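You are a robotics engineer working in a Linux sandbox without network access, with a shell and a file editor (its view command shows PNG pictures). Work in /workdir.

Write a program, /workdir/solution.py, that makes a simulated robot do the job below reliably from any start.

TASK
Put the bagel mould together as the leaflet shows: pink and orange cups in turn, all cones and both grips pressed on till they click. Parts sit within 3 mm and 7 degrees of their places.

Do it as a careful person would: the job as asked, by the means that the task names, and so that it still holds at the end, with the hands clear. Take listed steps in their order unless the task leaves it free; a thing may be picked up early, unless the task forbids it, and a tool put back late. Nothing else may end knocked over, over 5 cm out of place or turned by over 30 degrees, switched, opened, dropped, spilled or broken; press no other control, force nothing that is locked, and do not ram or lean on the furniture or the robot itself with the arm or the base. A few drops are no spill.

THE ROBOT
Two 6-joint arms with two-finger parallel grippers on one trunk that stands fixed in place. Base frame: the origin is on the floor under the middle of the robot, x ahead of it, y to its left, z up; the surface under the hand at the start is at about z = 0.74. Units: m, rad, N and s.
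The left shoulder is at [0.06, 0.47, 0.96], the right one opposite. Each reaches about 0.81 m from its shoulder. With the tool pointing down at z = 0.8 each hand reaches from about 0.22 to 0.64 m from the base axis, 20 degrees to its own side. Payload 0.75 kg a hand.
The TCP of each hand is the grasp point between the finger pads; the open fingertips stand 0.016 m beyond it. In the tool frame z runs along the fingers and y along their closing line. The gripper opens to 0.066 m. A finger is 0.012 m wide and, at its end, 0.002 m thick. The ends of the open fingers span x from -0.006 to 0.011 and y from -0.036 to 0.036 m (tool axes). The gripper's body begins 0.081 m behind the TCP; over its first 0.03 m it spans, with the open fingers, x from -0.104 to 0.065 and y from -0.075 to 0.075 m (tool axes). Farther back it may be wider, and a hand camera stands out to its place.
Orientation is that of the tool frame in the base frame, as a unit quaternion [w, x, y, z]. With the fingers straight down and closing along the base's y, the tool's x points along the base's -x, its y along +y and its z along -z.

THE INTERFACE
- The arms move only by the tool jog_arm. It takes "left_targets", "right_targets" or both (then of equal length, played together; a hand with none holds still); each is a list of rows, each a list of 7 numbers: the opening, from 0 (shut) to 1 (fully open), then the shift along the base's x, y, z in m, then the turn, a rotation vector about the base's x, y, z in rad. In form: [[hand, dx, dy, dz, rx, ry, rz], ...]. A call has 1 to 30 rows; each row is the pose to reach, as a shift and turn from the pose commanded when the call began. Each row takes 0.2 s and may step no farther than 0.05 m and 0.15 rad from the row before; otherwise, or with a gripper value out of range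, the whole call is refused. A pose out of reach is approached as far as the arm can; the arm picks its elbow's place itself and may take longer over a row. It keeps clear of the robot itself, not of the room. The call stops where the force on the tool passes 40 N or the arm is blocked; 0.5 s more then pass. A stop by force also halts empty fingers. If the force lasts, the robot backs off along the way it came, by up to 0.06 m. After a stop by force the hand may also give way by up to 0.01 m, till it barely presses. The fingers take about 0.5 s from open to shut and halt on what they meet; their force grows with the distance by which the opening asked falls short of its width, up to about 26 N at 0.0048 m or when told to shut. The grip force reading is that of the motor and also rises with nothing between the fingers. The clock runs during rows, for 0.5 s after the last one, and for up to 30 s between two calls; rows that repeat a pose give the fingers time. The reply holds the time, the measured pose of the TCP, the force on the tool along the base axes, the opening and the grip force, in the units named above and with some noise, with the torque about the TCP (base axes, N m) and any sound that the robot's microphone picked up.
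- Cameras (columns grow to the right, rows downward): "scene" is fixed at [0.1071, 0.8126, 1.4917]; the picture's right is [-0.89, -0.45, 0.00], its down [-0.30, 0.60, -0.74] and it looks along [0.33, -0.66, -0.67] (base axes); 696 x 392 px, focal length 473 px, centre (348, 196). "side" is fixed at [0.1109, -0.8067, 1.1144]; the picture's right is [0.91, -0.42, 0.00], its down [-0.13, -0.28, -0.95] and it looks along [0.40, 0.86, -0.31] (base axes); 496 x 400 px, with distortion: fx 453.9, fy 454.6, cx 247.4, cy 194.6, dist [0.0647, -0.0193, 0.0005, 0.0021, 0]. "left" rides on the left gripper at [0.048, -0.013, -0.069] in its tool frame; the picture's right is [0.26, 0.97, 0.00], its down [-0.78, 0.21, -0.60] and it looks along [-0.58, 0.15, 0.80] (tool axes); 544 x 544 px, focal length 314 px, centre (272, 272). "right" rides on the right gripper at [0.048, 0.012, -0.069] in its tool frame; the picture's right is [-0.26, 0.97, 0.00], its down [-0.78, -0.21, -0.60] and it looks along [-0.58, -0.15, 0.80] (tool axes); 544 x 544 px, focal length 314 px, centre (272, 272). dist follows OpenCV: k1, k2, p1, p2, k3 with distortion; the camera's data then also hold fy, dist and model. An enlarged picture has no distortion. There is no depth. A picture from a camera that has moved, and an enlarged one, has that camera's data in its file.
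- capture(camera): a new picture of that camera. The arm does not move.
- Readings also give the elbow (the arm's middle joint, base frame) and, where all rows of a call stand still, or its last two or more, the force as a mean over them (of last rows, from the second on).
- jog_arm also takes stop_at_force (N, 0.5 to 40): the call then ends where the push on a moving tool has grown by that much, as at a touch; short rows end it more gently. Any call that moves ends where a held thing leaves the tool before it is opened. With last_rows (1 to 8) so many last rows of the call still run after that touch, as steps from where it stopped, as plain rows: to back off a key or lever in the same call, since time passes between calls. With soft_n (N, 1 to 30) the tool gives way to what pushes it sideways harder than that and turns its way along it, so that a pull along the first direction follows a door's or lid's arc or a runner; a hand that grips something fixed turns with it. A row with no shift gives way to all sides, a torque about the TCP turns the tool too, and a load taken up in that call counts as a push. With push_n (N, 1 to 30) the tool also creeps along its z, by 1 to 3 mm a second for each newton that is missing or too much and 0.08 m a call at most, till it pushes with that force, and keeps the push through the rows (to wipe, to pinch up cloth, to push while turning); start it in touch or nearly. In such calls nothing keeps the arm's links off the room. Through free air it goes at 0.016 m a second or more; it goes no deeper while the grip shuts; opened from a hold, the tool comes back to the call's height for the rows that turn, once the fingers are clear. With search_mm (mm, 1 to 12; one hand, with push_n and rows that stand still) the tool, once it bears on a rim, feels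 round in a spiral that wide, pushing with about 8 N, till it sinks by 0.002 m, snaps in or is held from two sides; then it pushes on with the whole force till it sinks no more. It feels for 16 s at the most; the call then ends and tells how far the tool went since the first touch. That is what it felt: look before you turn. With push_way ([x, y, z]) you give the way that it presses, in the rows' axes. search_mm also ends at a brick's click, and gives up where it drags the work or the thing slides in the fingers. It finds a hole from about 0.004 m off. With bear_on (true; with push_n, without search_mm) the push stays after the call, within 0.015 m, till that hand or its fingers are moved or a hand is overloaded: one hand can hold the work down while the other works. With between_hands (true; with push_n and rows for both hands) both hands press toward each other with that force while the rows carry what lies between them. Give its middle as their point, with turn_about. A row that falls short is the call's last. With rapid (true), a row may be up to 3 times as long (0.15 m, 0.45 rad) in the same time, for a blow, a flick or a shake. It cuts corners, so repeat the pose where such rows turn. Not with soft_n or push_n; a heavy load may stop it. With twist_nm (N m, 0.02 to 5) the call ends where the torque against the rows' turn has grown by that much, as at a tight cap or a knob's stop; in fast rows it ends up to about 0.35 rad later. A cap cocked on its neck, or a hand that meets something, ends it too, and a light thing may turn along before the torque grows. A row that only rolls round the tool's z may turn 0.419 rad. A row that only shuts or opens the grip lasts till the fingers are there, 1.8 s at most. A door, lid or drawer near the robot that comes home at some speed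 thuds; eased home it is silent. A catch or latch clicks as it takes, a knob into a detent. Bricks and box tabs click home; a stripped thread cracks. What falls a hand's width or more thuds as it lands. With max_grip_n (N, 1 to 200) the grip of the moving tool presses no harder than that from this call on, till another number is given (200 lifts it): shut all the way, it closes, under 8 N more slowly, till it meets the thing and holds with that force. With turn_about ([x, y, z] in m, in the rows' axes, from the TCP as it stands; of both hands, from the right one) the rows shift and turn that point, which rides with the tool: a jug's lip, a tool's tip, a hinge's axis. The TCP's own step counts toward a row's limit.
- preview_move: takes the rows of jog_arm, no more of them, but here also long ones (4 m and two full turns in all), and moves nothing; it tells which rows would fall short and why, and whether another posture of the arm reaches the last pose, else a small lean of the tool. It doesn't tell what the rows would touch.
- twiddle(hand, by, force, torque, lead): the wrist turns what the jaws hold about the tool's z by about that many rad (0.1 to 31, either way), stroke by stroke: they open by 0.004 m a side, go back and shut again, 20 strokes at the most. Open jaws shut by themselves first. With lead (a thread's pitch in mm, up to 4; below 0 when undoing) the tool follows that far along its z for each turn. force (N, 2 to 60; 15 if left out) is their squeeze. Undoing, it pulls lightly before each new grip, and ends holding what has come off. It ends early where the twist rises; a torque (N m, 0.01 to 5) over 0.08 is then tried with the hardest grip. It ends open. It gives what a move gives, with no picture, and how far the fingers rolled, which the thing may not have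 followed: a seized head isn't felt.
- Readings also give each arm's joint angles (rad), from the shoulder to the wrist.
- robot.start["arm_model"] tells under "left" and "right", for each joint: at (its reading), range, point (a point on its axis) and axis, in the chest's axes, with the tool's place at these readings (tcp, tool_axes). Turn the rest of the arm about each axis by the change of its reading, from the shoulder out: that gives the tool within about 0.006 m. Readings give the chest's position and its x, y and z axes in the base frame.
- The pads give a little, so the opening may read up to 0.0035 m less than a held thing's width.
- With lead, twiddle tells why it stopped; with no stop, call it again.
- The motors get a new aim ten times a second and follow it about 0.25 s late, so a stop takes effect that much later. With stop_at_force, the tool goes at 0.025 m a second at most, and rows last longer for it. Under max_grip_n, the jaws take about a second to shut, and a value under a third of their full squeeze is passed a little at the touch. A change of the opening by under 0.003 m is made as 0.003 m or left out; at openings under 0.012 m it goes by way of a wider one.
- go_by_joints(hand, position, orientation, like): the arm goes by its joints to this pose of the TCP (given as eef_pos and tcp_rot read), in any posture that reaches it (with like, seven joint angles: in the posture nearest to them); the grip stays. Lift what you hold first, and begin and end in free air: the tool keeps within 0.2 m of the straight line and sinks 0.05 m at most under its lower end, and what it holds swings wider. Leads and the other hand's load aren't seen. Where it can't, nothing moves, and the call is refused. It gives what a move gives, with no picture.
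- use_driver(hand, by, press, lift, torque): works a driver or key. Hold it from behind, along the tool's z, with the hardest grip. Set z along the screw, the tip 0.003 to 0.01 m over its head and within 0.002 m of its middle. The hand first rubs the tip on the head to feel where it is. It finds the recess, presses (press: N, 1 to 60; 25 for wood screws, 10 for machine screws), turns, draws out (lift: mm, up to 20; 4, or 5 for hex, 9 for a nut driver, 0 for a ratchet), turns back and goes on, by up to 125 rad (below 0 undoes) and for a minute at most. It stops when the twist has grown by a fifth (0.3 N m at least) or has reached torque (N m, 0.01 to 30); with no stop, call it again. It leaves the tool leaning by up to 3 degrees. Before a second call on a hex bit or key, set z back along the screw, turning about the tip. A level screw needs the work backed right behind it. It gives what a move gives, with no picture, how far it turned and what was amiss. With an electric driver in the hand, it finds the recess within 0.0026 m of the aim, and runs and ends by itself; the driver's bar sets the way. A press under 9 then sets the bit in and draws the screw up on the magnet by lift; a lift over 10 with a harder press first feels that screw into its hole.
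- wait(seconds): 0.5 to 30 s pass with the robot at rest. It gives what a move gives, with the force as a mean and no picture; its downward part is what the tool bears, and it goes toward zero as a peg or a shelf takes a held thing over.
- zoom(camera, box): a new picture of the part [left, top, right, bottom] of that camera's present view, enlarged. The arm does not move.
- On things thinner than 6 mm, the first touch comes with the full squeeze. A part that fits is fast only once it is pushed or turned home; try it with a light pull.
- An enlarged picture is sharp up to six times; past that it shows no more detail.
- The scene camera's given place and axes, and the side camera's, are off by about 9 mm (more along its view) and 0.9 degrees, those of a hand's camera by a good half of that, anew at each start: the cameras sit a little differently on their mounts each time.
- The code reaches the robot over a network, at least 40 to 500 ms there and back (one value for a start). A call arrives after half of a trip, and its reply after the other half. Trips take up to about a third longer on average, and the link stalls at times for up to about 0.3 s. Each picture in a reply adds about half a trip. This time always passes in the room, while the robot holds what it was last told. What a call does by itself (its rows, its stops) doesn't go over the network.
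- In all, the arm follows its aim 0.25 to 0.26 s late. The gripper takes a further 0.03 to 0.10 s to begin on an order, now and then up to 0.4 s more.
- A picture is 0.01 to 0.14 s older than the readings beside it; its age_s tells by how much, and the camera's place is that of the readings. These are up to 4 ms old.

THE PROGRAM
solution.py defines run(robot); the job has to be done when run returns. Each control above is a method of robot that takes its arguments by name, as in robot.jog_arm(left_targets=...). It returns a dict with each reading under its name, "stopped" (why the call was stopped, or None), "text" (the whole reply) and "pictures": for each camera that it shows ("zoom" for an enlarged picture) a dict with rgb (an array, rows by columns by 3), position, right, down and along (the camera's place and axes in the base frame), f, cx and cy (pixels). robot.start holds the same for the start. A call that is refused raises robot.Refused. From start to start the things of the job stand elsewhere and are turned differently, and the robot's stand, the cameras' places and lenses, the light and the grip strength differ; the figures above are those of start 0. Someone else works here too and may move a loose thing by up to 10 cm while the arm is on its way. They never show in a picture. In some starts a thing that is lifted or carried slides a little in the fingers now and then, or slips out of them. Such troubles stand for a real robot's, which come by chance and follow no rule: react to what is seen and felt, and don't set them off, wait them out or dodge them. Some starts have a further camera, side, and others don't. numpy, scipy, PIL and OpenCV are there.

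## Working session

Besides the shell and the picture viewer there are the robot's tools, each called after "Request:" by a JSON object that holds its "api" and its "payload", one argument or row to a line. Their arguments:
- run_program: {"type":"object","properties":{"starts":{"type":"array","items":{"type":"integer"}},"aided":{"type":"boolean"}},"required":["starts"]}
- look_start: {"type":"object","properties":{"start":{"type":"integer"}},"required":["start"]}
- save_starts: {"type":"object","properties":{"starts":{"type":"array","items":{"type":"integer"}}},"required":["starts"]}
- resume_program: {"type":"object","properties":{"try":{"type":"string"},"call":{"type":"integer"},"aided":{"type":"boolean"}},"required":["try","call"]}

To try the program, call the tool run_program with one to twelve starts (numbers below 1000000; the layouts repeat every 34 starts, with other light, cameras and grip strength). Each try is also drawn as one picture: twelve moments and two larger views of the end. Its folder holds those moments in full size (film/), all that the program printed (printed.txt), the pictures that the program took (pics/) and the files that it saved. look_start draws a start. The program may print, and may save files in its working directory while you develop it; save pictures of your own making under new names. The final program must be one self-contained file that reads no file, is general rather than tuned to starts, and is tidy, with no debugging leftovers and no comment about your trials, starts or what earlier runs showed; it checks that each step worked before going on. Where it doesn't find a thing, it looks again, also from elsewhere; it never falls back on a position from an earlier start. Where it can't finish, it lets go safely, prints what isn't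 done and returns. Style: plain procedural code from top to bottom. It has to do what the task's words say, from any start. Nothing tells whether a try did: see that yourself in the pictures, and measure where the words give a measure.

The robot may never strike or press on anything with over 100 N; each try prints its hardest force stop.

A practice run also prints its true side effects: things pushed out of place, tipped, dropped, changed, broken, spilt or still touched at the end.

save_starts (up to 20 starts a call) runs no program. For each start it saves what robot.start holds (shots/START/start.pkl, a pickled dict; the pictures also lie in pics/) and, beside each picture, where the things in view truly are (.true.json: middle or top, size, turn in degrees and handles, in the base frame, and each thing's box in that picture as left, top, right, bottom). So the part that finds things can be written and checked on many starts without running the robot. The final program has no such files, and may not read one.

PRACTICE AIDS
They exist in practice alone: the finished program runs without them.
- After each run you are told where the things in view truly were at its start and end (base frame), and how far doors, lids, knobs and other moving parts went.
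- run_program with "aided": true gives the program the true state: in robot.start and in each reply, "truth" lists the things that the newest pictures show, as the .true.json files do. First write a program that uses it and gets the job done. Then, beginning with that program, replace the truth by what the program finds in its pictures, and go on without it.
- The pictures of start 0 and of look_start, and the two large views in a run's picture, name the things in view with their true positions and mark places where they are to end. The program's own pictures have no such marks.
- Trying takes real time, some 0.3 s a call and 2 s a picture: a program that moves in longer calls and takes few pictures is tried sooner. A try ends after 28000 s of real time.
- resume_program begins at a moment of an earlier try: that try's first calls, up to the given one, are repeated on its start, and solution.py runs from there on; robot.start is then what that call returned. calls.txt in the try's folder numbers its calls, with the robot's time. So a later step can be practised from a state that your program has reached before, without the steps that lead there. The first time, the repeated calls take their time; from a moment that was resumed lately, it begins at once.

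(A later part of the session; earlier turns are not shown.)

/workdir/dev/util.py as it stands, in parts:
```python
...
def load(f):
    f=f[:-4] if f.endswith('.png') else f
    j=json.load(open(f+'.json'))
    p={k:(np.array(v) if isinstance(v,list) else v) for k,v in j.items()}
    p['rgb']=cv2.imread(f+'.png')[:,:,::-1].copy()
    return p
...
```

View /workdir/v/a.jpg

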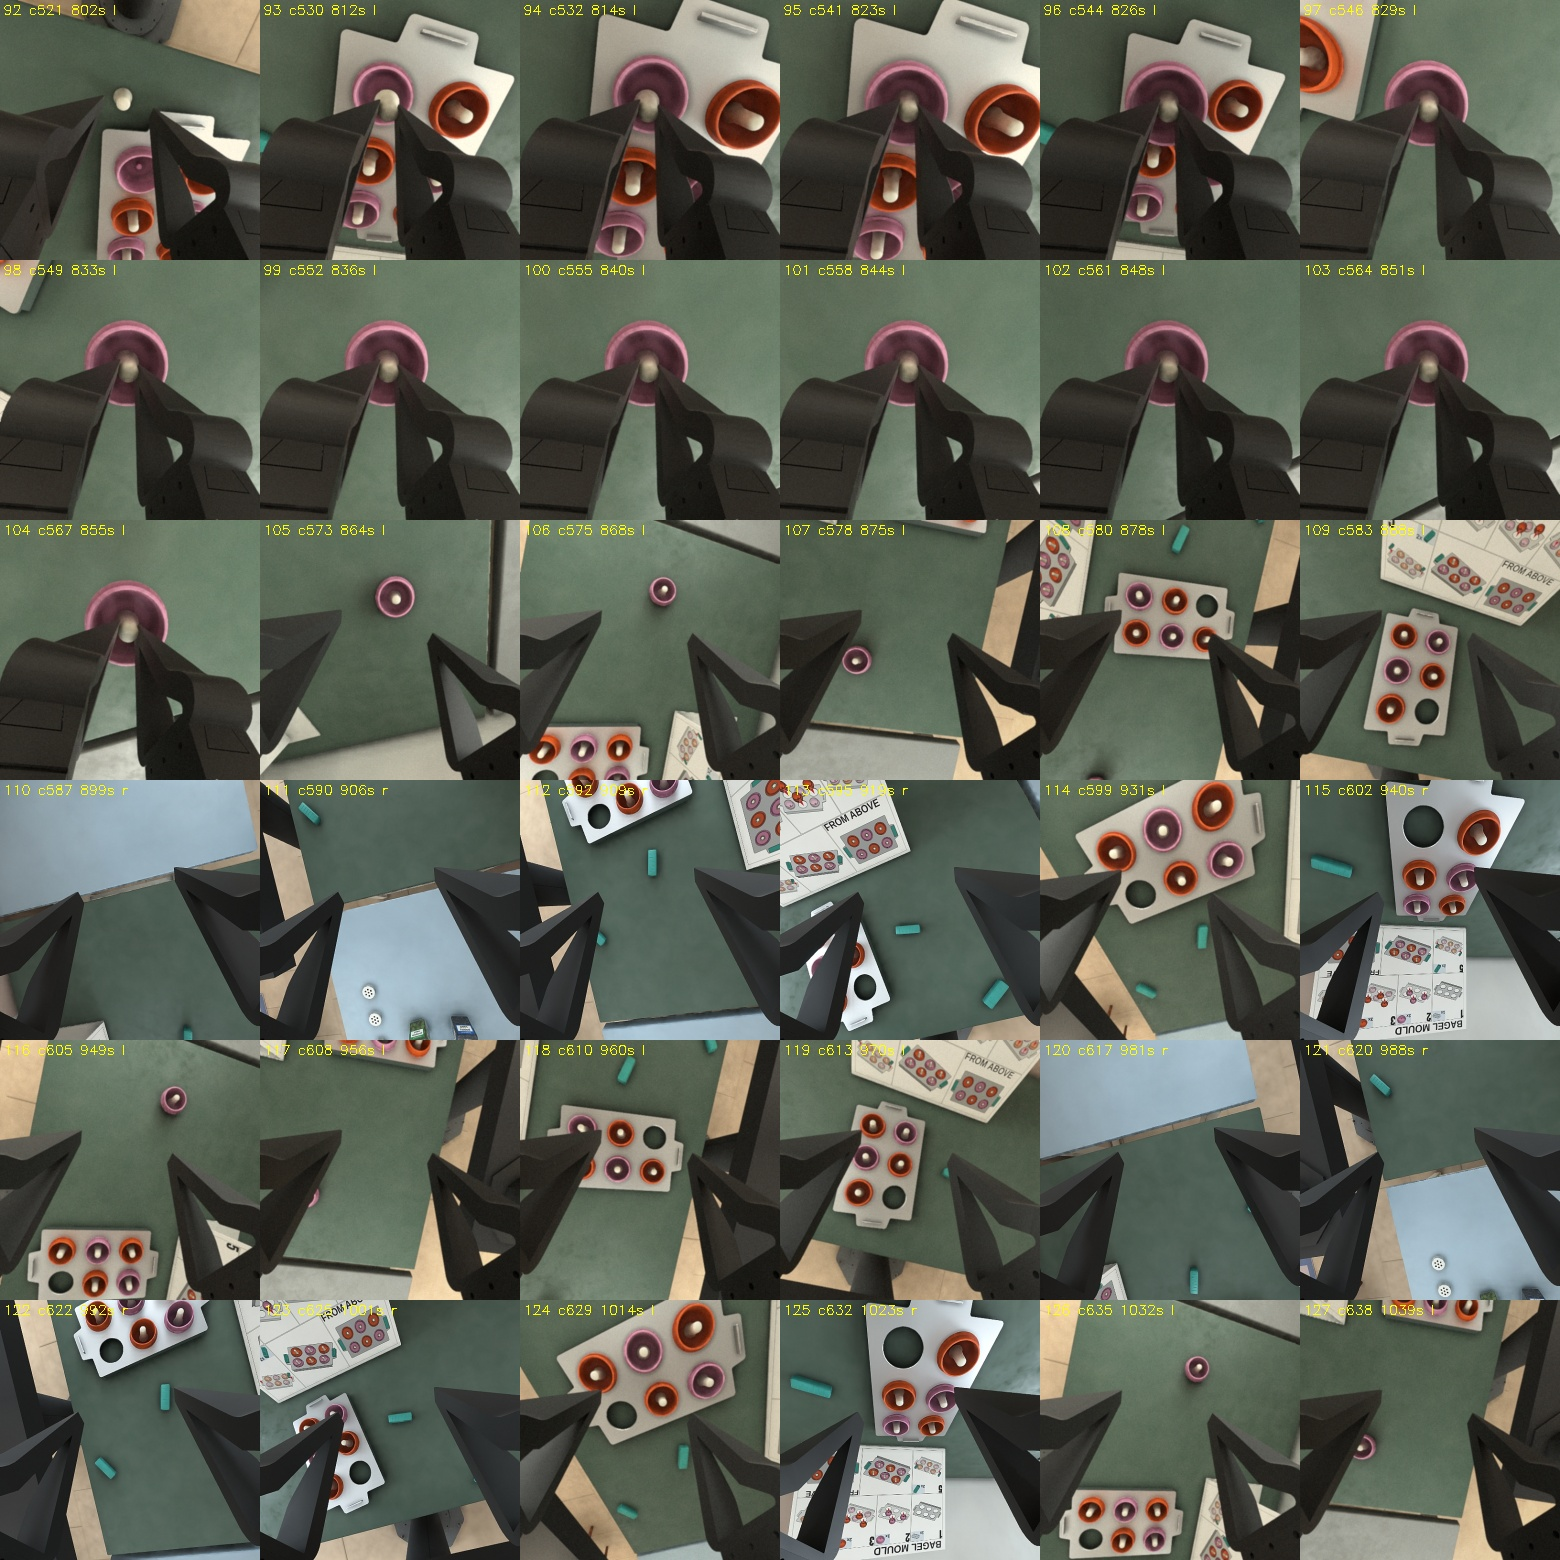

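```bash
cd /workdir/dev; cat p4_plan.py
```

```text
# ---------------------------------------------------------------- keeping clear

# Points on the hand, in its tool frame: the slide, the camera and its bracket, the wrist; and one finger.
BODY = np.array([(x, y, -0.075) for x in (-0.022, 0.022) for y in np.linspace(-0.075, 0.075, 11)]
                + [(x, y, z) for y in (-0.026, -0.009, 0.009, 0.026)
                   for x, z in ((0.038, -0.07), (0.055, -0.071), (0.066, -0.083), (0.066, -0.11), (-0.04, -0.08),
                                (-0.06, -0.082), (-0.08, -0.086), (-0.107, -0.096), (-0.107, -0.135))]
                + list(lathe((0.05, -0.15), (0.05, -0.22))[::5]))
FINGER = np.vstack([np.linspace(tip, root, 8) for tip, root in (
    ((0.005, 0, 0), (0.02, 0.005, -0.065)), ((0.005, 0.002, 0), (0.02, 0.028, -0.065)),
    ((-0.005, 0, 0), (-0.032, 0.005, -0.065)), ((-0.005, 0.002, 0), (-0.032, 0.028, -0.065)))]) + TIP
TRAVEL_HEIGHT = TABLE + 0.052
PARKED = np.array([0.0, -0.2, 1.95, 0.0, 1.35, 0.0])


def finger_points(gap):
    finger = FINGER + [0.0, gap / 2, 0.0]
    return np.vstack([finger, finger * [1, -1, 1]])


def disc(radius):
    return cv2.getStructuringElement(cv2.MORPH_ELLIPSE, (2 * int(round(radius / CELL)) + 1,) * 2)


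def all_but(*skip):
    things = [world["frame"]] + world["parts"] + placed_parts()
    return [thing for thing in things if thing["pose"] is not None and not any(thing is other for other in skip)]


def tops_of(things, margin):
    """The height of these things on the level grid, each wider by the margin."""
    tops = np.full(GRID.shape[:2], TABLE, np.float32)
    pieces = [piece @ thing["pose"][1].T + thing["pose"][0] for thing in things for piece in solids(thing)]
    for piece in sorted(pieces, key=lambda piece: piece[:, 2].max()):
        cv2.fillConvexPoly(tops, cv2.convexHull(np.round(cell_of(piece)).astype(np.int32)), float(piece[:, 2].max()))
    return cv2.dilate(tops, disc(margin))


def heights(things, margin):
    return np.maximum(tops_of(things, margin), world["room"])


def height_maps(things):
    """The heights with the margin that must be kept, and with the one that is better kept."""
    return heights(things, 0.004), heights(things, 0.014)


def height_under(tops, points):
    cells = np.clip(np.round(cell_of(points)).astype(int), 0, [tops.shape[1] - 1, tops.shape[0] - 1])
    return tops[cells[..., 1], cells[..., 0]]


def clearance(tops, pose, points):
    placed = points @ pose[1].T + pose[0]
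    return (placed[:, 2] - height_under(tops, placed)).min()


def folds_in(q):
    """Whether the bracket on the hand would come near the forearm."""
    bracket = about_y(q[4]) @ about_z(q[5]) @ np.array([[-0.107, -0.107], [-0.024, 0.024], [0.062, 0.062]])
    return bool(((bracket[2] < 0.03) & (length(bracket[:2].T) < 0.05)).any())


def strain(q):
    """How near a posture is to the ends of the joints' ranges."""
    spare = np.minimum(q - JOINT_LOW, JOINT_HIGH - q) / [0.1, 0.25, 0.35, 1.2, 0.4, 0.3]
    return (np.maximum(1 - spare, 0) ** 2).sum()


def posture(hand, pose, gap, tops, room=-0.002, slack=0.0):
    """The readings for a tool pose, or None if it is out of reach or touches something."""
    q = joints_for(hand, *pose, slack)
    if q is None or folds_in(q + arms[hand]["offsets"]):
        return None
    return q if min(clearance(tops, pose, finger_points(gap)), clearance(tops, pose, BODY) - 0.008) > room else None


def moving_points(hand):
    arm = arms[hand]
    points = [finger_points(max(arm["gap"], arm["opening"])), BODY]
    if arm["held"] is not None:
        points += [piece[::4] @ arm["hold"][1].T + arm["hold"][0] for piece in solids(arm["held"])]
    return np.vstack(points)


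def raised(hand, q, points):
    """The posture straight above this one in which the hand and its load clear all parts."""
    place, axes = tool_pose(hand, q)
    lift = TRAVEL_HEIGHT - (points @ axes[2] + place[2]).min()
    high = joints_for(hand, place + lift * UP, axes, slack=0.2) if lift > 0.002 else q
    return q - [0, lift / 0.5, 0, 0, 0, 0] if high is None else high


def cross(hand, goal):
    """Up, across and down to a posture."""
    points, tops = moving_points(hand), np.maximum(heights(all_but(), 0.01), TRAVEL_HEIGHT - 0.018)
    start, end = raised(hand, arms[hand]["q"], points), raised(hand, goal, points)

    def headroom(path):
        return min(-1.0 if folds_in(q) else clearance(tops, tool_pose(hand, q), points)
                   for a, b in zip(path, path[1:]) for q in np.linspace(a, b, int(abs(b - a).max() / 0.05) + 3)[1:-1])

    paths = [[start, end]]
    for lift in (0.05, 0.12, 0.25, 0.45):
        over, tucked = lift * np.array([0, -1, 0, 0, 0, 0]), lift * np.array([0, -2, 1, 0, -0.3, 0])
        paths += [[start, (start + end) / 2 + over, end],
                  [start, 0.85 * start + 0.15 * end + over, 0.15 * start + 0.85 * end + over, end],
                  [start, start + tucked, end + tucked, end]]
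    path = next((path for path in paths if headroom(path) > 0.008), None) or max(paths, key=headroom)
    path = [arms[hand]["q"]] + path + [goal]
    return drive(hand, [b for a, b in zip(path, path[1:]) if abs(b - a).max() > 1e-6] or [goal])


def park(hand):
    return abs(arms[hand]["q"] - PARKED).max() < 0.1 or cross(hand, PARKED)


def travel(hand, goal):
    """Goes to a posture, with the other arm out of the way."""
    return park(OTHER[hand]) and cross(hand, goal)


# ---------------------------------------------------------------- looking

ROUND = np.radians(np.arange(0, 360, 15))

# Where a camera surveys the table from: ahead, to its arm's own side, with the hand's heading and lean.
OUTLOOKS = ((0.46, 0.40, -1.57, 0.6), (0.46, 0.47, 1.57, 0.6), (0.47, 0.15, 1.57, 0.6), (0.42, 0.12, -0.1, 0.8))


def viewing_postures(hand, point, distances, backs=(0.0,)):
    """Postures whose camera has the point just beyond the fingertips, at one of these distances."""
    tops, postures = np.maximum(heights(all_but(), 0.02), TABLE + 0.05), []
    toward = about_z(bearing(point - shoulder(hand)))[:, 0]
    ray = np.array([-np.sin(0.28), -0.1 * SIDE[hand], np.cos(0.28)])
    for axes in (tool_axes(heading, lean) for heading in ROUND[::2] for lean in (-0.3, -0.05, 0.2, 0.45, 0.7)):
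        places = [point - back * toward - axes @ (MOUNT_PLACE[hand] + distance * ray)
                  for back in backs for distance in distances]
        choices = [posture(hand, (place, axes), FULL_GAP, tops, 0.015) for place in places]
        postures += [q for q in choices if q is not None][:1]
    return postures


def overviews(hand):
    """Pictures down on this arm's half of the table, from the outside in, and from other places each time."""
    arm, s = arms[hand], SIDE[hand]
    shift = np.array([(0.0, 0.0, 0.0), (0.04, 0.03, -0.04), (-0.03, -0.02, -0.03)][arm["surveys"] % 3])
    arm["opening"], arm["surveys"] = FULL_GAP, arm["surveys"] + 1
    for x, y, heading, lean in OUTLOOKS:
        axes = tool_axes(s * heading, lean)
        q = joints_for(hand, (shift + [x, y, 1.15]) * [1, -s, 1] - axes @ MOUNT_PLACE[hand], axes, slack=0.1)
        if q is not None and travel(hand, q):
            yield take_view(hand)


def frame_views(hand, count):
    """Pictures of the frame with the wrist turned in ways that differ as much as can be."""
    postures, chosen = viewing_postures(hand, world["frame"]["pose"][0], (0.22, 0.27), (0.0, 0.05)), []

    def novelty(q):
        return min([length((q - other) * [1, 1, 1, 1, 1.5, 0.4]) for other in chosen], default=9.0) - 0.3 * strain(q)

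    for _ in range(min(count, len(postures))):
        chosen.append(max(postures, key=novelty))
    chosen.sort(key=lambda q: -(q[3] + q[5]) * np.sign(arms[hand]["q"][5]))
    return [take_view(hand) for q in chosen if travel(hand, q)]


def looks_at(point):
    """Pictures of a place from above with each free hand, and then of the whole table."""
    hands = [hand for hand in SIDE if arms[hand]["held"] is None]
    hands.sort(key=lambda hand: length(point - shoulder(hand)))
    for hand in hands:
        postures = viewing_postures(hand, point, (0.27, 0.22), (0.0, 0.05, 0.1))
        costs = [strain(q) + 0.1 * abs(q[5]) + 5 * length((tool_pose(hand, q)[0] - point)[:2]) for q in postures]
        arms[hand]["opening"] = FULL_GAP
        if postures and travel(hand, postures[np.argmin(costs)]):
            yield take_view(hand)
    for hand in hands:
        yield from overviews(hand)


# ---------------------------------------------------------------- planning grasps

LEANS = (0.25, 0.0, 0.45, 0.62, -0.3, -0.55)
FLAT_LEANS = (-0.81, -0.89, -0.97, -1.05)
SKEWS = (0.0, 0.22, -0.22, 0.44, -0.44)
HOVER = 0.045
NO_WAY = {"cost": np.inf}


def cheapest(ways):
    return min(ways, key=lambda way: way["cost"], default=NO_WAY)


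def possible(way):
    return way["cost"] < np.inf


def first_way(plan, parts):
    """The plan for the first of these parts that has one, or None."""
    return next(filter(possible, map(plan, parts)), None)


def upright(part):
    return part["pose"][1][2, 2] > 0.9


def on_back(part):
    return part["pose"][1][2, 2] < -0.7


def grip_kinds(axes):
    """A grip is held across its width; one that has toppled is rolled over by its ends."""
    yaw, up = bearing(axes[:, 0]) + np.array([0.0, np.pi]), axes[2, 2]
    along, width = MIDDLE["grip"] + 0.002 * up, 0.02 if abs(up) > 0.7 else GRIP_HEIGHT
    rolls = [(along, 0.06, [way], (0.62, 0.72, -0.6, -0.72, -0.8), (0.0,), 0.5) for way in yaw + np.pi / 2 if up < 0.7]
    return rolls + [(along, width, yaw, LEANS[:-1], SKEWS, 0.0), (along, width, yaw, (-0.55, 0.72, -0.8), SKEWS, 1.0),
                    (along, 0.06, yaw + np.pi / 2, LEANS + (0.72, -0.8), (0.0,), 6.0)]


def cup_kinds(axis):
    """A far cup takes a flat hand. A tilted one is best met from its open side, with both fingers at one height."""
    leans = LEANS + (0.72,)
    if length(axis[:2]) < 0.08:
        return [(0.0248, 0.058, ROUND, leans, (0.0,), 0.0), (0.0248, 0.058, ROUND, FLAT_LEANS, (0.0,), 5.0)]
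    ways = [(heading, lean, -axis @ tool_axes(heading, lean)) for heading in bearing(axis) + ROUND for lean in leans]
    return [(0.0248, 0.058, [heading], (lean,), (0.0,), 8 * abs(slope) + 1 - steepness)
            for heading, lean, (_, slope, steepness) in ways if steepness > 0.33]


def styles(part):
    """The ways to hold a part: where along its axis, across what width, with which headings, lean and skew.

    With a skew the fingers come down at an angle to the part and swing it round as they shut.
    """
    shape, axes = SHAPE[part["kind"]], part["pose"][1]
    if shape == "grip":
        kinds = grip_kinds(axes)
    elif shape == "cup":
        kinds = cup_kinds(axes[:, 2])
    elif upright(part):
        kinds = [(0.027, 0.0135, ROUND, LEANS, (0.0,), 0.0)]
    else:
        yaw = bearing(axes[:, 2])
        kinds = [(0.025, 0.0135, [yaw + np.pi], (0.5, 0.6, 0.7, 0.25, -0.3, -0.6, -0.72, -0.78, -0.85), SKEWS, 0.0),
                 (0.025, 0.0135, [yaw], (-0.7, -0.78, -0.85, -0.3, 0.25, 0.5, 0.72), SKEWS, 0.0),
                 (0.0175, 0.035, [yaw + np.pi / 2, yaw - np.pi / 2],
                  (0.25, 0.55, 0.73, -0.5, -0.6, -0.68, -0.78, -0.85), SKEWS[:3], 2.0),
                 (0.0175, 0.0135, [yaw, yaw + np.pi],
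                  (0.55, 0.73, -0.5, -0.6, -0.68, -0.78), (0.66, -0.66, 0.9, -0.9, 1.1, -1.1), 0.0)]
    return [{"along": along, "width": width, "gap": min(width + 0.022 + 0.025 * abs(skew), FULL_GAP),
             "headings": headings, "lean": lean, "skew": skew, "name": (width, lean, skew),
             "cost": cost + (lean - 0.2) ** 2 + 8 * abs(skew)}
            for along, width, headings, leans, skews, cost in kinds for lean in leans for skew in skews]


def grasp_pose(part, style, heading):
    """The tool pose whose fingertips reach a little below the point that they pinch; the flattest stay short of it."""
    axes, short = tool_axes(heading, style["lean"]), 0.05 * max(-0.86 - style["lean"], 0.0)
    point = part["pose"][0] + style["along"] * part["pose"][1][:, 2] + short * about_z(heading)[:, 0]
    steepness = -axes[:, 2] @ (part["pose"][1][:, 2] if SHAPE[part["kind"]] == "cup" else UP)
    beyond = (0.006 - 0.005 * np.sqrt(max(1 - steepness ** 2, 0.0))) / steepness
    return point + beyond * axes[:, 2] - axes @ TIP, axes


def ease(hand, pose, gap, maps, slack=0.0):
    """What it costs to come down to a tool pose."""
    q = posture(hand, pose, gap, maps[0], -0.002 - slack / 25, slack)
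    high = None if q is None else joints_for(hand, pose[0] + HOVER * UP, pose[1], slack=0.1 + slack)
    if high is None or abs(high - q).max() > 0.5:
        return np.inf
    return strain(q) + 0.04 * abs(q - arms[hand]["q"]).max() + (posture(hand, pose, gap, maps[1]) is None)


def best_grasp(hand, part, style, maps, slack=0.0):
    """The easiest heading for a style; what has failed on this part before costs more."""
    poses = [grasp_pose(part, style, heading + style["skew"]) for heading in style["headings"]]
    costs = [ease(hand, pose, style["gap"], maps, slack) for pose in poses]
    best = int(np.argmin(costs))
    heading, failures = style["headings"][best], part.get("failures", []).count((hand, style["name"]))
    return {"cost": costs[best] + style["cost"] + 0.7 * failures, "hand": hand, "part": part, "style": style,
            "heading": heading, "pose": poses[best], "hold": seen_from(grasp_pose(part, style, heading), part["pose"])}


def grasps(part, maps):
    hands = [hand for hand in SIDE if length(middle(part)[:2] - shoulder(hand)[:2]) < 0.78]
    ways = [best_grasp(hand, part, style, maps) for hand in hands for style in styles(part)]
    return sorted(filter(possible, ways), key=lambda way: way["cost"])


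def holding(hold, pose):
    """The tool pose that gives the held thing this pose."""
    axes = pose[1] @ hold[1].T
    return pose[0] - axes @ hold[0], axes


def release_gap(grasp):
    return min(grasp["style"]["width"] + 0.012, FULL_GAP)


def best_setting(grasp, poses, maps, slack=0.0):
    """The easiest of these poses to set a held thing in."""
    hand, hold, gap = grasp["hand"], grasp["hold"], release_gap(grasp)
    return cheapest({"cost": ease(hand, holding(hold, pose), gap, maps, slack), "pose": pose} for pose in poses)


def seat_poses(seat):
    place, axes = seat_pose(seat)
    return [(place, axes @ about_z(spin)) for spin in ((0.0, np.pi) if seat["kind"] == "grip" else ROUND)]


def seat_maps(seat, *skip):
    return height_maps(all_but(*skip, seat["cup"]["part"] if seat["kind"] == "cone" else None))


def standing_axes(grasp):
    """How a part held like this is best stood on the table, or from its back on its side; None if it would fall."""
    rest = turn([-np.sign(grasp["hold"][1][2, 1]) * np.pi / 2, 0, 0]) if on_back(grasp["part"]) else np.eye(3)
    camera_side, _, fingers = grasp["hold"][1] @ rest.T
    lean = np.arccos(np.clip(-fingers[2], -1, 1))
    tilt = max(lean - (0.68 if camera_side[2] > 0 else 0.82), 0.0)
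    axis = np.cross(UP, fingers)
    return turn(tilt * axis / (length(axis) + 1e-9)) @ rest if tilt < 0.36 else None


def table_poses(grasp, spot, stand):
    shape = SHAPE[grasp["part"]["kind"]]
    axes = standing_axes(grasp) if stand else grasp["part"]["pose"][1]
    return [] if axes is None else [resting(shape, spot, about_z(spin) @ axes) for spin in ROUND]


def elbow_room(part):
    """For each place on the table, the gap that would be left around the part there."""
    bare = (cv2.erode(world["table"], disc(0.02)) > 0) & (heights(all_but(part), 0.002) < TABLE + 0.001)
    distance = cv2.distanceTransform((bare & (world["reserved"] == 0)).astype(np.uint8), cv2.DIST_L2, 5) * CELL
    return distance - (0.016 if part["kind"] == "cone" else 0.033)


def free_spots(part, hands, toward):
    """Bare places on the table, the handiest for these arms first."""
    spots, room, chosen = GRID[::10, ::10], elbow_room(part)[::10, ::10], []
    cost = sum(((length(spots[..., :2] - shoulder(hand)[:2]) - 0.5) / 0.12) ** 2 for hand in hands)
    cost = cost + 25 * np.maximum(0.045 - room, 0) + 2 * length(spots[..., :2] - toward[:2])
    for spot in spots[room > 0.013][np.argsort(cost[room > 0.013])]:
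        if len(chosen) < 12 and all(length(spot - other) > 0.035 for other in chosen):
            chosen.append(spot)
    return chosen


# ---------------------------------------------------------------- planning the next step

def plan_mount(part, seat, maps, known):
    """The best way to take a part straight to its seat; known keeps the seat's maps and the costs found there."""
    ways = []
    for grasp in grasps(part, maps) if upright(part) else []:
        key = grasp["hand"], grasp["style"]["name"]
        if grasp["style"]["skew"] or grasp["style"]["lean"] in FLAT_LEANS:
            continue
        if key not in known:
            known[key] = best_setting(grasp, seat_poses(seat), known["maps"])["cost"]
        ways.append(dict(grasp, cost=grasp["cost"] + known[key], spot=None))
    return cheapest(ways)


def plan_move(part, stand, takers, toward, worth):
    """The best way to move a part on the table; worth(part, maps) is what remains to do from there."""
    maps, ways, round_base = height_maps(all_but(part)), [], stand and part["kind"] != "grip"
    options = [grasp for grasp in grasps(part, maps) if not stand or standing_axes(grasp) is not None]
    for hand in {grasp["hand"]: None for grasp in options}:
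        for spot in free_spots(part, [hand] + takers, toward):
            for grasp in [grasp for grasp in options if grasp["hand"] == hand][:3]:
                poses = table_poses(grasp, spot, stand)
                tilt = np.arccos(min(abs(poses[0][1][2]).max(), 1.0)) if stand else 0.0
                for choice in [poses] if round_base else [[pose] for pose in poses[::2]]:
                    setting = best_setting(grasp, choice, maps)
                    cost = grasp["cost"] + setting["cost"] + 4 * tilt
                    ways.append(dict(grasp, cost=cost, spot=spot, stand=stand, goal=setting["pose"]))
    best, known = NO_WAY, {}
    for way in sorted(filter(possible, ways), key=lambda way: way["cost"])[:60]:
        if way["cost"] >= best["cost"]:
            break
        axes = np.eye(3) if round_base else way["goal"][1]
        key = tuple(np.round(np.r_[way["spot"], axes.ravel()], 2))
        if key not in known:
            known[key] = worth(dict(part, pose=resting(SHAPE[part["kind"]], way["spot"], axes)), maps)
        best = cheapest([best, dict(way, cost=way["cost"] + known[key])])
    return best


def cost_to_stand(part, maps):
    return cheapest(grasp for grasp in grasps(part, maps) if standing_axes(grasp) is not None)["cost"]


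def plan_aside(part):
    """The best way to bring a part to a free and handy place, upright if that can be done at once."""
    way = plan_move(part, True, [], middle(part), cost_to_stand)
    if way["cost"] < 6.0 or upright(part):
        return way
    return cheapest([way, plan_move(part, False, [], middle(part), cost_to_stand)])


def plan_turning(part, toward):
    """The best way to lay a lying part down so that it is easier to stand up than now."""
    if on_back(part):
        return plan_aside(part)
    way = NO_WAY if upright(part) else plan_move(part, False, [], toward, cost_to_stand)
    return way if way["cost"] < cost_to_stand(part, height_maps(all_but(part))) else NO_WAY


def plan_step(seat, parts):
    """The next thing to do toward filling a seat: mount a part, stand it where it can be mounted, or turn it first."""
    known, place = {"maps": seat_maps(seat)}, seat_pose(seat)[0]
    parts = sorted(parts, key=lambda part: length(middle(part) - place) - upright(part) + 0.1 * len(part["failures"]))
    direct = cheapest(plan_mount(part, seat, height_maps(all_but(part)), known) for part in parts)
    if direct["cost"] < 2.5:
        return direct

    def cost_to_mount(moved, maps):
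        return plan_mount(moved, seat, maps, known)["cost"]

    taker, ways = min(SIDE, key=lambda hand: length(place - shoulder(hand))), [dict(direct, cost=direct["cost"] - 1.5)]
    for part in parts:
        ways.append(plan_move(part, True, [taker], place, cost_to_mount))
        if cheapest(ways)["cost"] < 3.5:
            break
    if cheapest(ways)["cost"] > 4.5:
        ways += [dict(way, cost=way["cost"] + 3.0) for way in (plan_turning(part, place) for part in parts)]
    return cheapest(ways)


def plan_unblocking(part):
    """The best way to move aside a loose part that keeps the hand from this one."""
    grasp = cheapest(grasps(part, height_maps(all_but(*world["parts"]))))
    if not possible(grasp):
        return NO_WAY
    blockers = [other for other in world["parts"] if other is not part
                and posture(grasp["hand"], grasp["pose"], grasp["style"]["gap"], tops_of([other], 0.008)) is None]
    points = np.vstack([BODY, finger_points(FULL_GAP)]) @ grasp["pose"][1].T + grasp["pose"][0]
    cells = np.round(cell_of(points[points[:, 2] < TRAVEL_HEIGHT])).astype(np.int32)
    cv2.fillConvexPoly(world["reserved"], cv2.convexHull(cells), 1)
    return cheapest(plan_aside(other) for other in blockers)


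# ---------------------------------------------------------------- planning a place for the frame

def mould_at(pose):
    """The finished mould, were the frame to lie like this."""
    parts = [{"kind": seat["kind"], "pose": carried(pose, (seat["place"], seat["axes"]))} for seat in world["seats"]]
    return [{"kind": "frame", "pose": pose}] + parts


def within_reach(pose, limit):
    """Whether every empty seat could be filled at no more than this cost with the frame in this pose."""
    parts = [part for part, seat in zip(mould_at(pose)[1:], world["seats"])
             if seat["part"] is None and SHAPE[seat["kind"]] != "cup"]
    spans = [min(length((part["pose"][0] - shoulder(hand))[:2]) for hand in SIDE) for part in parts]
    costs = (cheapest(grasps(parts[i], [world["room"]] * 2))["cost"] for i in np.argsort(spans)[::-1])
    return max(spans, default=0.0) < 0.71 and all(cost < limit for cost in costs)


def hindrance(pose, part):
    """How much harder the mould as it is now, in this pose, would make it to take a part."""
    frame, *parts = mould_at(pose)
    maps = height_maps([frame] + [other for other, seat in zip(parts, world["seats"]) if seat["part"] is not None])
    free = cheapest(grasps(part, [world["room"]] * 2))
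    return cheapest(grasps(part, maps))["cost"] - free["cost"] if possible(free) else 0.0


def handles():
    """Where the frame can be pinched: on the web between two empty holes, or on a bare rib."""
    empty = [seat["place"] * [1, 1, 0] for seat in world["seats"] if seat["part"] is None and seat["kind"] != "cone"]
    holes = [place for place in empty if abs(place[1]) > 0.01]
    webs = [((a + b) / 2 - 0.0015 * UP, bearing(b - a), 0.025, 0.0)
            for i, a in enumerate(holes) for b in holes[:i] if length(b - a) < 0.09]
    ribs = [(rib + 0.008 * UP, 0.0, 0.004, 2.0) for rib in empty if abs(rib[1]) < 0.01]
    for place, across, width, cost in webs + ribs:
        handle = {"kind": "frame", "pose": carried(world["frame"]["pose"], (place, about_z(across)))}
        headings = bearing(handle["pose"][1][:, 1]) + np.array([0.0, np.pi])
        for lean in (0.25, 0.0, 0.45, -0.3, -0.55):
            yield handle, {"along": 0.0, "width": width, "gap": width + 0.022, "headings": headings, "lean": lean,
                           "skew": 0.0, "name": None, "cost": cost + 5 * length(place)}


def frame_path(goal):
    start = world["frame"]["pose"]
    return [nudged(start, share * pose_miss(start, goal)) for share in np.linspace(0, 1, 6)]


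def plan_drag(hemmed):
    """The least shift of the frame that frees these parts and has all seats well within reach, and how to hold it."""
    start, maps = world["frame"]["pose"], [world["room"]] * 2
    free = (cv2.erode(world["table"], disc(0.01)) > 0) & (world["room"] < TABLE + 0.02)
    rim = np.vstack(SOLIDS["frame"][:2])[::5]
    spots = np.array([middle(part) for part in world["parts"]] + [np.zeros(3)])

    def cost(goal):
        local = abs((spots - goal[0]) @ goal[1])
        in_way = ((local[:, 0] < 0.18) & (local[:, 1] < 0.125)).sum()
        return length(pose_miss(start, goal) * [20, 20, 0, 0, 0, 3]) + 0.3 * in_way

    goals = [nudged(start, np.array([x, y, 0, 0, 0, yaw])) for x in np.arange(-0.12, 0.061, 0.015)
             for y in np.arange(-0.12, 0.121, 0.03) for yaw in np.radians([0, -13, 13, -26, 26, -45, 45])]
    holds = [best_grasp(hand, handle, style, maps) for handle, style in handles() for hand in SIDE]
    holds = [dict(grasp, hold=seen_from(grasp["pose"], start)) for grasp in holds if possible(grasp)]
    for goal in sorted(goals, key=cost):
        on_table = height_under(free, rim @ goal[1].T + goal[0]).all()
        if on_table and within_reach(goal, 0.6) and all(hindrance(goal, part) < 2 for part in hemmed):
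            way = cheapest(dict(grasp, cost=grasp["cost"] + best_setting(grasp, [goal], maps)["cost"], goal=goal)
                           for grasp in holds)
            if possible(way):
                return way
    return NO_WAY
```

```bash
cd /workdir/dev; sed -n '528,548p' /workdir/runs/029_start173/calls.txt; cat p2_see.py | sed -n '1,140p'; cat devtools.py guard.py
```

```text
528 810.8 s jog_arm
529 812.6 s jog_arm
530 812.6 s capture
531 814.5 s jog_arm
532 814.5 s capture
533 815.7 s jog_arm
534 816.8 s jog_arm
535 818.2 s jog_arm
536 819.1 s jog_arm
537 820.3 s jog_arm
538 821.3 s jog_arm
539 822.2 s jog_arm
540 823.4 s jog_arm
541 823.4 s capture
542 824.8 s jog_arm
543 826.3 s jog_arm
544 826.4 s capture
545 829.2 s jog_arm
546 829.3 s capture
547 831.2 s jog_arm
548 833.1 s jog_arm


# ---------------------------------------------------------------- shapes

def lathe(*rings):
    """Points on circles round the z axis, each given by its radius and level."""
    angles = np.linspace(0, 2 * np.pi, 40, endpoint=False)
    return np.vstack([np.c_[r * np.cos(angles), r * np.sin(angles), np.full(40, z)] for r, z in rings])


def slab(half_x, half_y, corner, *levels):
    """A rounded rectangle at these levels."""
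    return np.vstack([ring + np.sign(ring) * [half_x - corner, half_y - corner, 0.0]
                      for ring in (lathe((corner, z))[1::2] for z in levels)])


# The frame's origin is the middle of the plate's top; a part's is the middle of its underside.
PLATE = 0.016
HOLES = [np.array([0.0836 * i, 0.0418 * j, 0.0]) for i in (-1, 0, 1) for j in (-1, 1)]
HOLE_RADIUS = 0.0295
RIBS = [np.array([0.1476 * i, 0.0, 0.0]) for i in (-1, 1)]
FLANGE, CUP_HEIGHT, CUP_FLOOR, CONE_HEIGHT, GRIP_HEIGHT = 0.0138, 0.0285, 0.003, 0.035, 0.016
SOLIDS = {
    "cup": [lathe((0.0321, FLANGE), (0.0324, FLANGE + 0.0013), (0.0321, FLANGE + 0.0026)),
            lathe((0.029, FLANGE), (0.029, CUP_HEIGHT - 0.0008), (0.0284, CUP_HEIGHT)),
            lathe((0.02, 0.0), (0.026, 0.0034), (0.0288, 0.0084), (0.0288, FLANGE))],
    "cone": [lathe((0.0102, 0.0), (0.0107, 0.0006), (0.0079, 0.007)), lathe((0.0082, 0.005), (0.0067, 0.02)),
             lathe((0.0069, 0.018), (0.0067, 0.032), (0.0054, 0.034), (0.002, CONE_HEIGHT))],
    "grip": [np.vstack([slab(0.030 - inset, 0.010 - inset, 0.0028 - 0.65 * inset, level, GRIP_HEIGHT - level)
                        for inset, level in ((0.0027, 0.0), (0.0008, 0.0008), (0.0, 0.0027))])],
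    "frame": [slab(0.1336, 0.0918, 0.004, 0.0, -PLATE), slab(0.1596, 0.038, 0.004, 0.0, -0.004)]
             + [slab(0.002, 0.022, 0.001, 0.0, 0.01) + rib for rib in RIBS],
}
CUP_TOP = SOLIDS["cup"][:2]
SHAPE = {"pink": "cup", "orange": "cup", "cone": "cone", "grip": "grip", "frame": "frame"}
KINDS = ("pink", "orange", "cone", "grip")
MIDDLE = {"cup": 0.016, "cone": 0.0155, "grip": 0.008}

# The ways in which each part can rest on a level, upright first.
LYING = about_y(np.radians(96.5))
ATTITUDES = {"cup": [np.eye(3)], "cone": [np.eye(3), LYING, about_z(np.pi) @ LYING],
             "grip": [turn([quarters * np.pi / 2, 0, 0]) for quarters in range(4)]}


def solids(thing):
    return SOLIDS[SHAPE[thing["kind"]]]


def middle(part):
    return part["pose"][0] + MIDDLE[SHAPE[part["kind"]]] * part["pose"][1][:, 2]


def resting(shape, spot, axes, level=TABLE):
    """The pose in which a part with these axes rests on a level, its middle over the spot."""
    lowest = min((piece @ axes[2]).min() for piece in SOLIDS[shape])
    return np.r_[spot[:2] - MIDDLE[shape] * axes[:2, 2], level - lowest], axes


def frame_lines(pose):
    """The plate's edges as a camera sees them: short lines that have the plate on their left."""
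    def facing(lines):
        sight, out = -pose[0] @ pose[1] - lines.mean(1), np.cross(lines[:, 1] - lines[:, 0], UP)
        return (sight * out).sum(1) / length(out) / length(sight)

    circle = lathe((HOLE_RADIUS, 0.0))[::-1]
    holes = np.vstack([np.stack([circle, np.roll(circle, -1, axis=0)], 1) + hole for hole in HOLES])
    holes[facing(holes) > 0, :, 2] = -0.003
    lines = [holes]
    for a, b, count, skirt in (((-0.125, -0.0918), (0.125, -0.0918), 50, True),
                               ((0.1336, -0.085), (0.1336, -0.045), 12, True),
                               ((0.137, -0.0395), (0.154, -0.0354), 12, False),
                               ((0.1597, -0.029), (0.1597, 0.029), 30, False),
                               ((0.154, 0.0354), (0.137, 0.0395), 12, False),
                               ((0.1336, 0.045), (0.1336, 0.085), 12, True)):
        row = np.linspace((*a, 0.0), (*b, 0.0), count + 1)
        both = np.vstack([np.stack([row[:-1], row[1:]], 1) * sign for sign in (1, -1)])
        lines.append(both[facing(both) < 0.04] if skirt else both)
    return np.vstack(lines)


def finger_lines(gap):
    """The edges that outline both fingertips in the hand's camera."""
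    lines = []
    for a, b, count in (((0.0096, 0.0125, -0.024), (0.005, 0.001, 0.0), 12), ((0.005, 0.0, 0.0), (-0.005, 0.0, 0.0), 8),
                        ((-0.005, 0.0, 0.0), (-0.0172, 0.0033, -0.036), 12)):
        row = np.linspace(a, b, count + 3)[1:-1] + TIP + [0.0, gap / 2, 0.0]
        lines += [np.stack([row[:-1], row[1:]], 1), np.stack([row[1:], row[:-1]], 1) * [1, -1, 1]]
    return np.vstack(lines)


def finger_solids(gap):
    corners = np.array([(x, y, z) for z, xs, ys in ((0.0, (-0.005, 0.005), (0.0, 0.002)),
                                                    (-0.06, (-0.026, 0.017), (0.005, 0.031)),
                                                    (-0.085, (-0.034, 0.02), (0.007, 0.031))) for x in xs for y in ys])
    return [(corners + TIP + [0.0, gap / 2, 0.0]) * [1, s, 1] for s in (1, -1)]


# ---------------------------------------------------------------- pictures

# The least tint that tells a cup, and a grip.
RED, TEAL = 0.067, 0.17


def take_view(hand):
    return as_view(hand, link["robot"].capture(camera=hand)["pictures"][hand])


def as_view(hand, picture):
    """A picture with the joint readings at its moment, as the camera's given pose tells them."""
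    arm = arms[hand]
    given = Rotation.from_matrix(np.array([picture[key] for key in ("right", "down", "along")]).T)
    axes = given.as_matrix() @ MOUNT_AXES[hand].T
    weight = np.repeat([4.0, 1.0], 3)
    miss = pose_miss(forward(hand, arm["q"]), (np.array(picture["position"]) - axes @ MOUNT_PLACE[hand], axes)) * weight
    rows = jacobian(hand, arm["q"]) * weight[:, None]
    q = arm["q"] + np.linalg.solve(rows.T @ rows + 0.3 * np.eye(6), rows.T @ miss)
    link["views"] = link.get("views", 0) + 1
    return {"hand": hand, "q": q, "gap": arm["gap"], "rgb": np.array(picture["rgb"]), "f": picture["f"],
            "centre": np.array([picture["cx"], picture["cy"]]) - 0.5, "number": link["views"], "features": {}}


def camera_pose(view):
    arm = arms[view["hand"]]
    place, axes = tool_pose(view["hand"], view["q"])
    return place + axes @ arm["camera"][0], axes @ arm["camera"][1]


def seen_from(camera, pose):
    """A pose in the axes of another."""
    return (pose[0] - camera[0]) @ camera[1], camera[1].T @ pose[1]


def carried(carrier, pose):
    """The reverse of seen_from."""
    return carrier[0] + carrier[1] @ pose[0], carrier[1] @ pose[1]


def pixels(view, pose, points):
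    """Where points of a thing show whose pose is given in the camera's axes."""
    local = points @ pose[1].T + pose[0]
import pickle as _pk, time as _tm
LOG = []
class _Spy:
    def __init__(self, robot):
        self._r = robot; self.start = robot.start; self.Refused = robot.Refused; self.n = 0
    def __getattr__(self, name):
        f = getattr(self._r, name)
        def g(**kw):
            t = _tm.time(); r = f(**kw); self.n += 1
            e = {k: v for k, v in r.items() if k != 'pictures'}
            e['pictures'] = {c: {k: v for k, v in p.items() if k != 'rgb'} for c, p in r['pictures'].items()}
            e['real'] = _tm.time() - t
            LOG.append((name, kw, e))
            return r
        return g
_run = run
def run(robot):
    _pk.dump({k: v for k, v in robot.start.items() if k != 'pictures'}, open('start.pkl', 'wb'))
    t = _tm.time(); spy = _Spy(robot)
    try:
        _run(spy)
    finally:
        _pk.dump(LOG, open('log.pkl', 'wb'))
        print('real', round(_tm.time() - t), 'in calls', round(sum(e[2]['real'] for e in LOG)), 'calls', len(LOG), 'cpu', round(_tm.process_time()))
import faulthandler as _fh, sys as _sys
_fh.dump_traceback_later(LIMIT_S, exit=True, file=open('hang.txt', 'w'))
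```

```bash
cd /workdir/dev; cat > hearing.py <<'E'
import glob,pickle,collections,re
C=collections.Counter(); ex=[]
for f in sorted(glob.glob('/workdir/runs/0[12]*/log.pkl')):
    try: L=pickle.load(open(f,'rb'))
    except Exception: continue
    for i,(n,kw,r) in enumerate(L):
        h=r.get('heard') if isinstance(r,dict) else None
        if h:
            C[(n,re.sub(r'[\d.]+','#',str(h))[:90])]+=1
            if n!='jog_arm': ex.append((f,i,h))
for k,v in C.most_common(30): print(v,k)
print(ex[:10])
E
python3 hearing.py
```

```text
604 ('jog_arm', 'snap')
1 ('jog_arm', 'thud')
[]
```

```bash
cd /workdir/dev; cat farcup.py; cat util.py | head -30; ls /tmp/rp_*.pkl; sed -n '140,260p' p2_see.py
```

```text
def open_seats():
    return [seat for seat in world["seats"] if SHAPE[seat["kind"]] == "cup" and seat_is_ready(seat) and seat["tries"] < 12]
_done = []
def make_room(limit, _m=make_room):
    global free_spots, cup_kinds
    cups = [p for p in world["parts"] if SHAPE[p["kind"]] == "cup"]
    far = max(length((middle(p) - shoulder("left"))[:2]) for p in cups)
    if not _done and far < 0.636:
        _done.append(1); f, c = free_spots, cup_kinds
        cup_kinds = lambda axis: [(0.0248, 0.058, ROUND, (-0.97, -1.05), (0.0,), 0.0)]
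        def free_spots(part, hands, toward):
            room = elbow_room(part)
            spots = [shoulder("left") * [1, 1, 0] + r * about_z(a)[:, 0] for r in (0.748, 0.745, 0.742, 0.739) for a in (0.0, -0.1, 0.1, -0.2, 0.2)]
            return [s for s in spots if height_under(room, s) > 0.012]
        ways = [plan_move(p, False, [], middle(p), lambda q, m: -300 * length((middle(q) - shoulder("left"))[:2]) + 225) for p in cups]
        way = cheapest(ways); free_spots = f
        if possible(way):
            carry_out(way)
        cup_kinds = c; note("PLACED FAR", way["cost"])
        for p in world["parts"]: p["merit"] = min(p["merit"], 0.7)
    if not within_reach(world["frame"]["pose"], limit): _m(limit)
def inspect(_i=inspect):
    global PATIENCE
    _i()
    if world["seats"] and "tries" in world["seats"][0] and not open_seats():
        world["seats"] = world["seats"][:6]; PATIENCE = 0
import sys,json,pickle,glob,os
sys.path.insert(0,'/workdir/dev')
from kin import *
def load(f):
    f=f[:-4] if f.endswith('.png') else f
    j=json.load(open(f+'.json'))
    p={k:(np.array(v) if isinstance(v,list) else v) for k,v in j.items()}
    p['rgb']=cv2.imread(f+'.png')[:,:,::-1].copy()
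    return p
def project(pic, P):
    d = np.asarray(P) - pic['position']
    z = d @ pic['along']
    return np.stack([pic['cx'] + pic['f'] * (d @ pic['right']) / z, pic['cy'] + pic['f'] * (d @ pic['down']) / z], -1)
def things(i):
    T=[]
    for f in glob.glob(f'/workdir/shots/{i%34}/pics/*.true.json'):
        for t in json.load(open(f))['things']:
            if not any(u['name']==t['name'] and u['centre']==t['centre'] for u in T): T.append(t)
    return T
def cam_R(pic):
    M=np.array([pic['right'],pic['down'],pic['along']]).T
    u,_,v=np.linalg.svd(M); return u@v

def sub(f,*pairs):
    s=open(f).read()
    for a,b in zip(pairs[::2],pairs[1::2]):
        assert s.count(a)==1,(f,a,s.count(a)); s=s.replace(a,b)
    open(f,'w').write(s)
/tmp/rp_009_start12.pkl
/tmp/rp_009_start18.pkl
/tmp/rp_009_start27.pkl
/tmp/rp_009_start3.pkl
/tmp/rp_009_start30.pkl
/tmp/rp_009_start6.pkl
/tmp/rp_010_start12.pkl
/tmp/rp_010_start18.pkl
/tmp/rp_010_start27.pkl
/tmp/rp_010_start30.pkl
/tmp/rp_010_start6.pkl
/tmp/rp_011_start0.pkl
/tmp/rp_011_start10.pkl
/tmp/rp_011_start13.pkl
/tmp/rp_011_start15.pkl
/tmp/rp_011_start2.pkl
/tmp/rp_011_start20.pkl
/tmp/rp_011_start24.pkl
/tmp/rp_011_start28.pkl
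/tmp/rp_011_start31.pkl
/tmp/rp_011_start32.pkl
/tmp/rp_011_start33.pkl
/tmp/rp_011_start7.pkl
/tmp/rp_012_start11.pkl
/tmp/rp_012_start19.pkl
/tmp/rp_012_start4.pkl
/tmp/rp_012_start5.pkl
/tmp/rp_012_start58.pkl
/tmp/rp_012_start8.pkl
/tmp/rp_016_start64.pkl
/tmp/rp_019_start112.pkl
/tmp/rp_019_start116.pkl
/tmp/rp_020_start112.pkl
/tmp/rp_020_start116.pkl
/tmp/rp_021_start124.pkl
/tmp/rp_021_start125.pkl
/tmp/rp_021_start126.pkl
/tmp/rp_021_start127.pkl
/tmp/rp_021_start128.pkl
/tmp/rp_021_start129.pkl
/tmp/rp_021_start130.pkl
/tmp/rp_021_start131.pkl
/tmp/rp_021_start132.pkl
/tmp/rp_021_start133.pkl
/tmp/rp_021_start134.pkl
/tmp/rp_021_start135.pkl
/tmp/rp_022_start129.pkl
/tmp/rp_022_start133.pkl
/tmp/rp_022_start136.pkl
/tmp/rp_022_start137.pkl
/tmp/rp_022_start138.pkl
/tmp/rp_022_start139.pkl
/tmp/rp_025_start147.pkl
/tmp/rp_026_start147.pkl
    local = points @ pose[1].T + pose[0]
    return view["centre"] + view["f"] * local[..., :2] / np.maximum(local[..., 2:], 0.004)


def base_pixels(view, points):
    return pixels(view, seen_from(camera_pose(view), (np.zeros(3), np.eye(3))), points)


def on_level(view, spots, height):
    """The points at this height that show at these pixels."""
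    place, axes = camera_pose(view)
    rays = np.c_[(np.reshape(spots, (-1, 2)) - view["centre"]) / view["f"], np.ones(np.size(spots) // 2)] @ axes.T
    return place + rays * (height - place[2]) / np.minimum(rays[:, 2:], -0.02)


def paint(mask, view, pose, pieces, margin):
    for piece in pieces:
        if (piece @ pose[1][2] + pose[0][2]).max() > 0.004:
            hull = cv2.convexHull(np.round(pixels(view, pose, piece)).astype(np.int32))
            cv2.fillConvexPoly(mask, hull, 1)
            cv2.polylines(mask, [hull], True, 1, 2 * margin)
    return mask


def finger_mask(view, margin=4):
    pose = seen_from(arms[view["hand"]]["camera"], (np.zeros(3), np.eye(3)))
    return paint(np.zeros(view["rgb"].shape[:2], np.uint8), view, pose, finger_solids(view["gap"]), margin)


def things_mask(view, things, margin=4):
    """The fingers and these things, as they should show."""
    mask, camera = finger_mask(view), camera_pose(view)
    for thing in things:
        paint(mask, view, seen_from(camera, thing["pose"]), solids(thing), margin)
    return mask


def feature(view, name):
    if name not in view["features"]:
        view["features"][name] = highlight(view["rgb"], name)
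    return view["features"][name]


def highlight(rgb, name):
    """A picture in which the named thing or tint is brighter than what lies around it."""
    rgb = cv2.GaussianBlur(rgb.astype(np.float32), (0, 0), 0.8)
    r, g, b = cv2.split(rgb)
    total = r + g + b + 30
    if name == "frame":
        return np.log(r + b + 20) * 1.5
    if name == "cone":
        return np.log(np.maximum(np.minimum(g, b) - 0.7 * abs(r - g), 0) + 40) * 2
    if name in ("cup", "grip"):
        return (r - g if name == "cup" else (g + b) / 2 - r) / 40
    if name in ("red", "teal"):
        return (r - g if name == "red" else (g + b) / 2 - r) / total
    dark = np.median(rgb[total < np.percentile(total, 8)], axis=0) + 0.1
    tint = length(rgb - (total[..., None] - 30) * dark / dark.sum()) / (total + 30)
    return -np.minimum(tint / 0.03 + np.maximum(total - 360, 0) / 150, 1.3)


def sample(image, spots, outside=0.0):
    rows = spots.reshape(len(spots), -1, 2).astype(np.float32)
    values = cv2.remap(image, rows, None, cv2.INTER_LINEAR, borderValue=outside)
    return values.reshape(spots.shape[:-1] + image.shape[2:])


# ---------------------------------------------------------------- fitting outlines

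def silhouette(view, pose, pieces, most=120):
    """The outline of a union of convex pieces, as short lines."""
    spots = [pixels(view, pose, piece).astype(np.float32) for piece in pieces]
    hulls = [cv2.convexHull(spot, clockwise=True, returnPoints=False).ravel() for spot in spots]
    lines = []
    for i, (piece, spot, hull) in enumerate(zip(pieces, spots, hulls)):
        loop = np.r_[hull, hull[0]]
        along = np.r_[0.0, np.cumsum(length(np.diff(spot[loop], axis=0)))]
        marks = np.linspace(0.0, along[-1], int(np.clip(along[-1] / 4, 24, most)))
        row = np.array([np.interp(marks, along, column) for column in piece[loop].T]).T
        others = [spots[j][hulls[j]] for j in range(len(pieces)) if j != i]
        outer = [all(cv2.pointPolygonTest(other, (float(u), float(v)), True) < 0.2 for other in others)
                 for u, v in pixels(view, pose, (row[1:] + row[:-1]) / 2)]
        lines.append(np.stack([row[:-1], row[1:]], 1)[outer])
    return np.vstack(lines)


def line_normals(view, pose, lines):
    ends = pixels(view, pose, lines)
    along = ends[:, 1] - ends[:, 0]
    return ends.mean(1), along[:, ::-1] * [-1, 1] / (length(along)[:, None] + 1e-9)


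def match_edges(view, image, hidden, pose, lines, span):
    """For each line in sight, the steepest fall of the image across it."""
    spots, normals = line_normals(view, pose, lines)
    sight = sample(hidden.astype(np.float32), spots, 1.0) == 0
    sight &= (spots > 3).all(1) & (spots < np.array(hidden.shape[::-1]) - 4).all(1)
    if not sight.any():
        return {"points": np.zeros((0, 3)), "edges": np.zeros((0, 2)), "normals": np.zeros((0, 2)), "sight": sight}
    spots, normals = spots[sight], normals[sight]
    offsets = np.arange(-span - 2, span + 2.1, 0.5)
    across = np.clip(spots[:, None] + normals[:, None] * offsets[:, None], 0, np.array(hidden.shape[::-1]) - 1)
    fall = -ndimage.gaussian_filter1d(sample(image, across), 1.3, axis=1, order=1)
    best, each = fall[:, 4:-4].argmax(1) + 4, np.arange(len(spots))
    a, b, c = fall[each, best - 1], fall[each, best], fall[each, best + 1]
    shift = offsets[best] + 0.5 * np.clip((a - c) / np.minimum(2 * (a - 2 * b + c), -1e-9), -1, 1)
    edges = spots + normals * shift[:, None]
    clear = (b > 0.02) & (sample(hidden.astype(np.float32), edges, 1.0) == 0)
    return {"points": lines[sight].mean(1)[clear], "edges": edges[clear], "normals": normals[clear], "sight": sight}


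def edge_misses(view, pose, match):
    return ((pixels(view, pose, match["points"]) - match["edges"]) * match["normals"]).sum(1)


def fit_outline(view, layers, pose_of, spread, spans, start=None):
    """Fits a pose to edges. Each layer is an image, what is hidden in it, and the lines that should show at a pose."""
    guess = np.zeros(6)
    x = np.array(guess if start is None else start, float)
    for span in spans:
        pose = pose_of(x)
```

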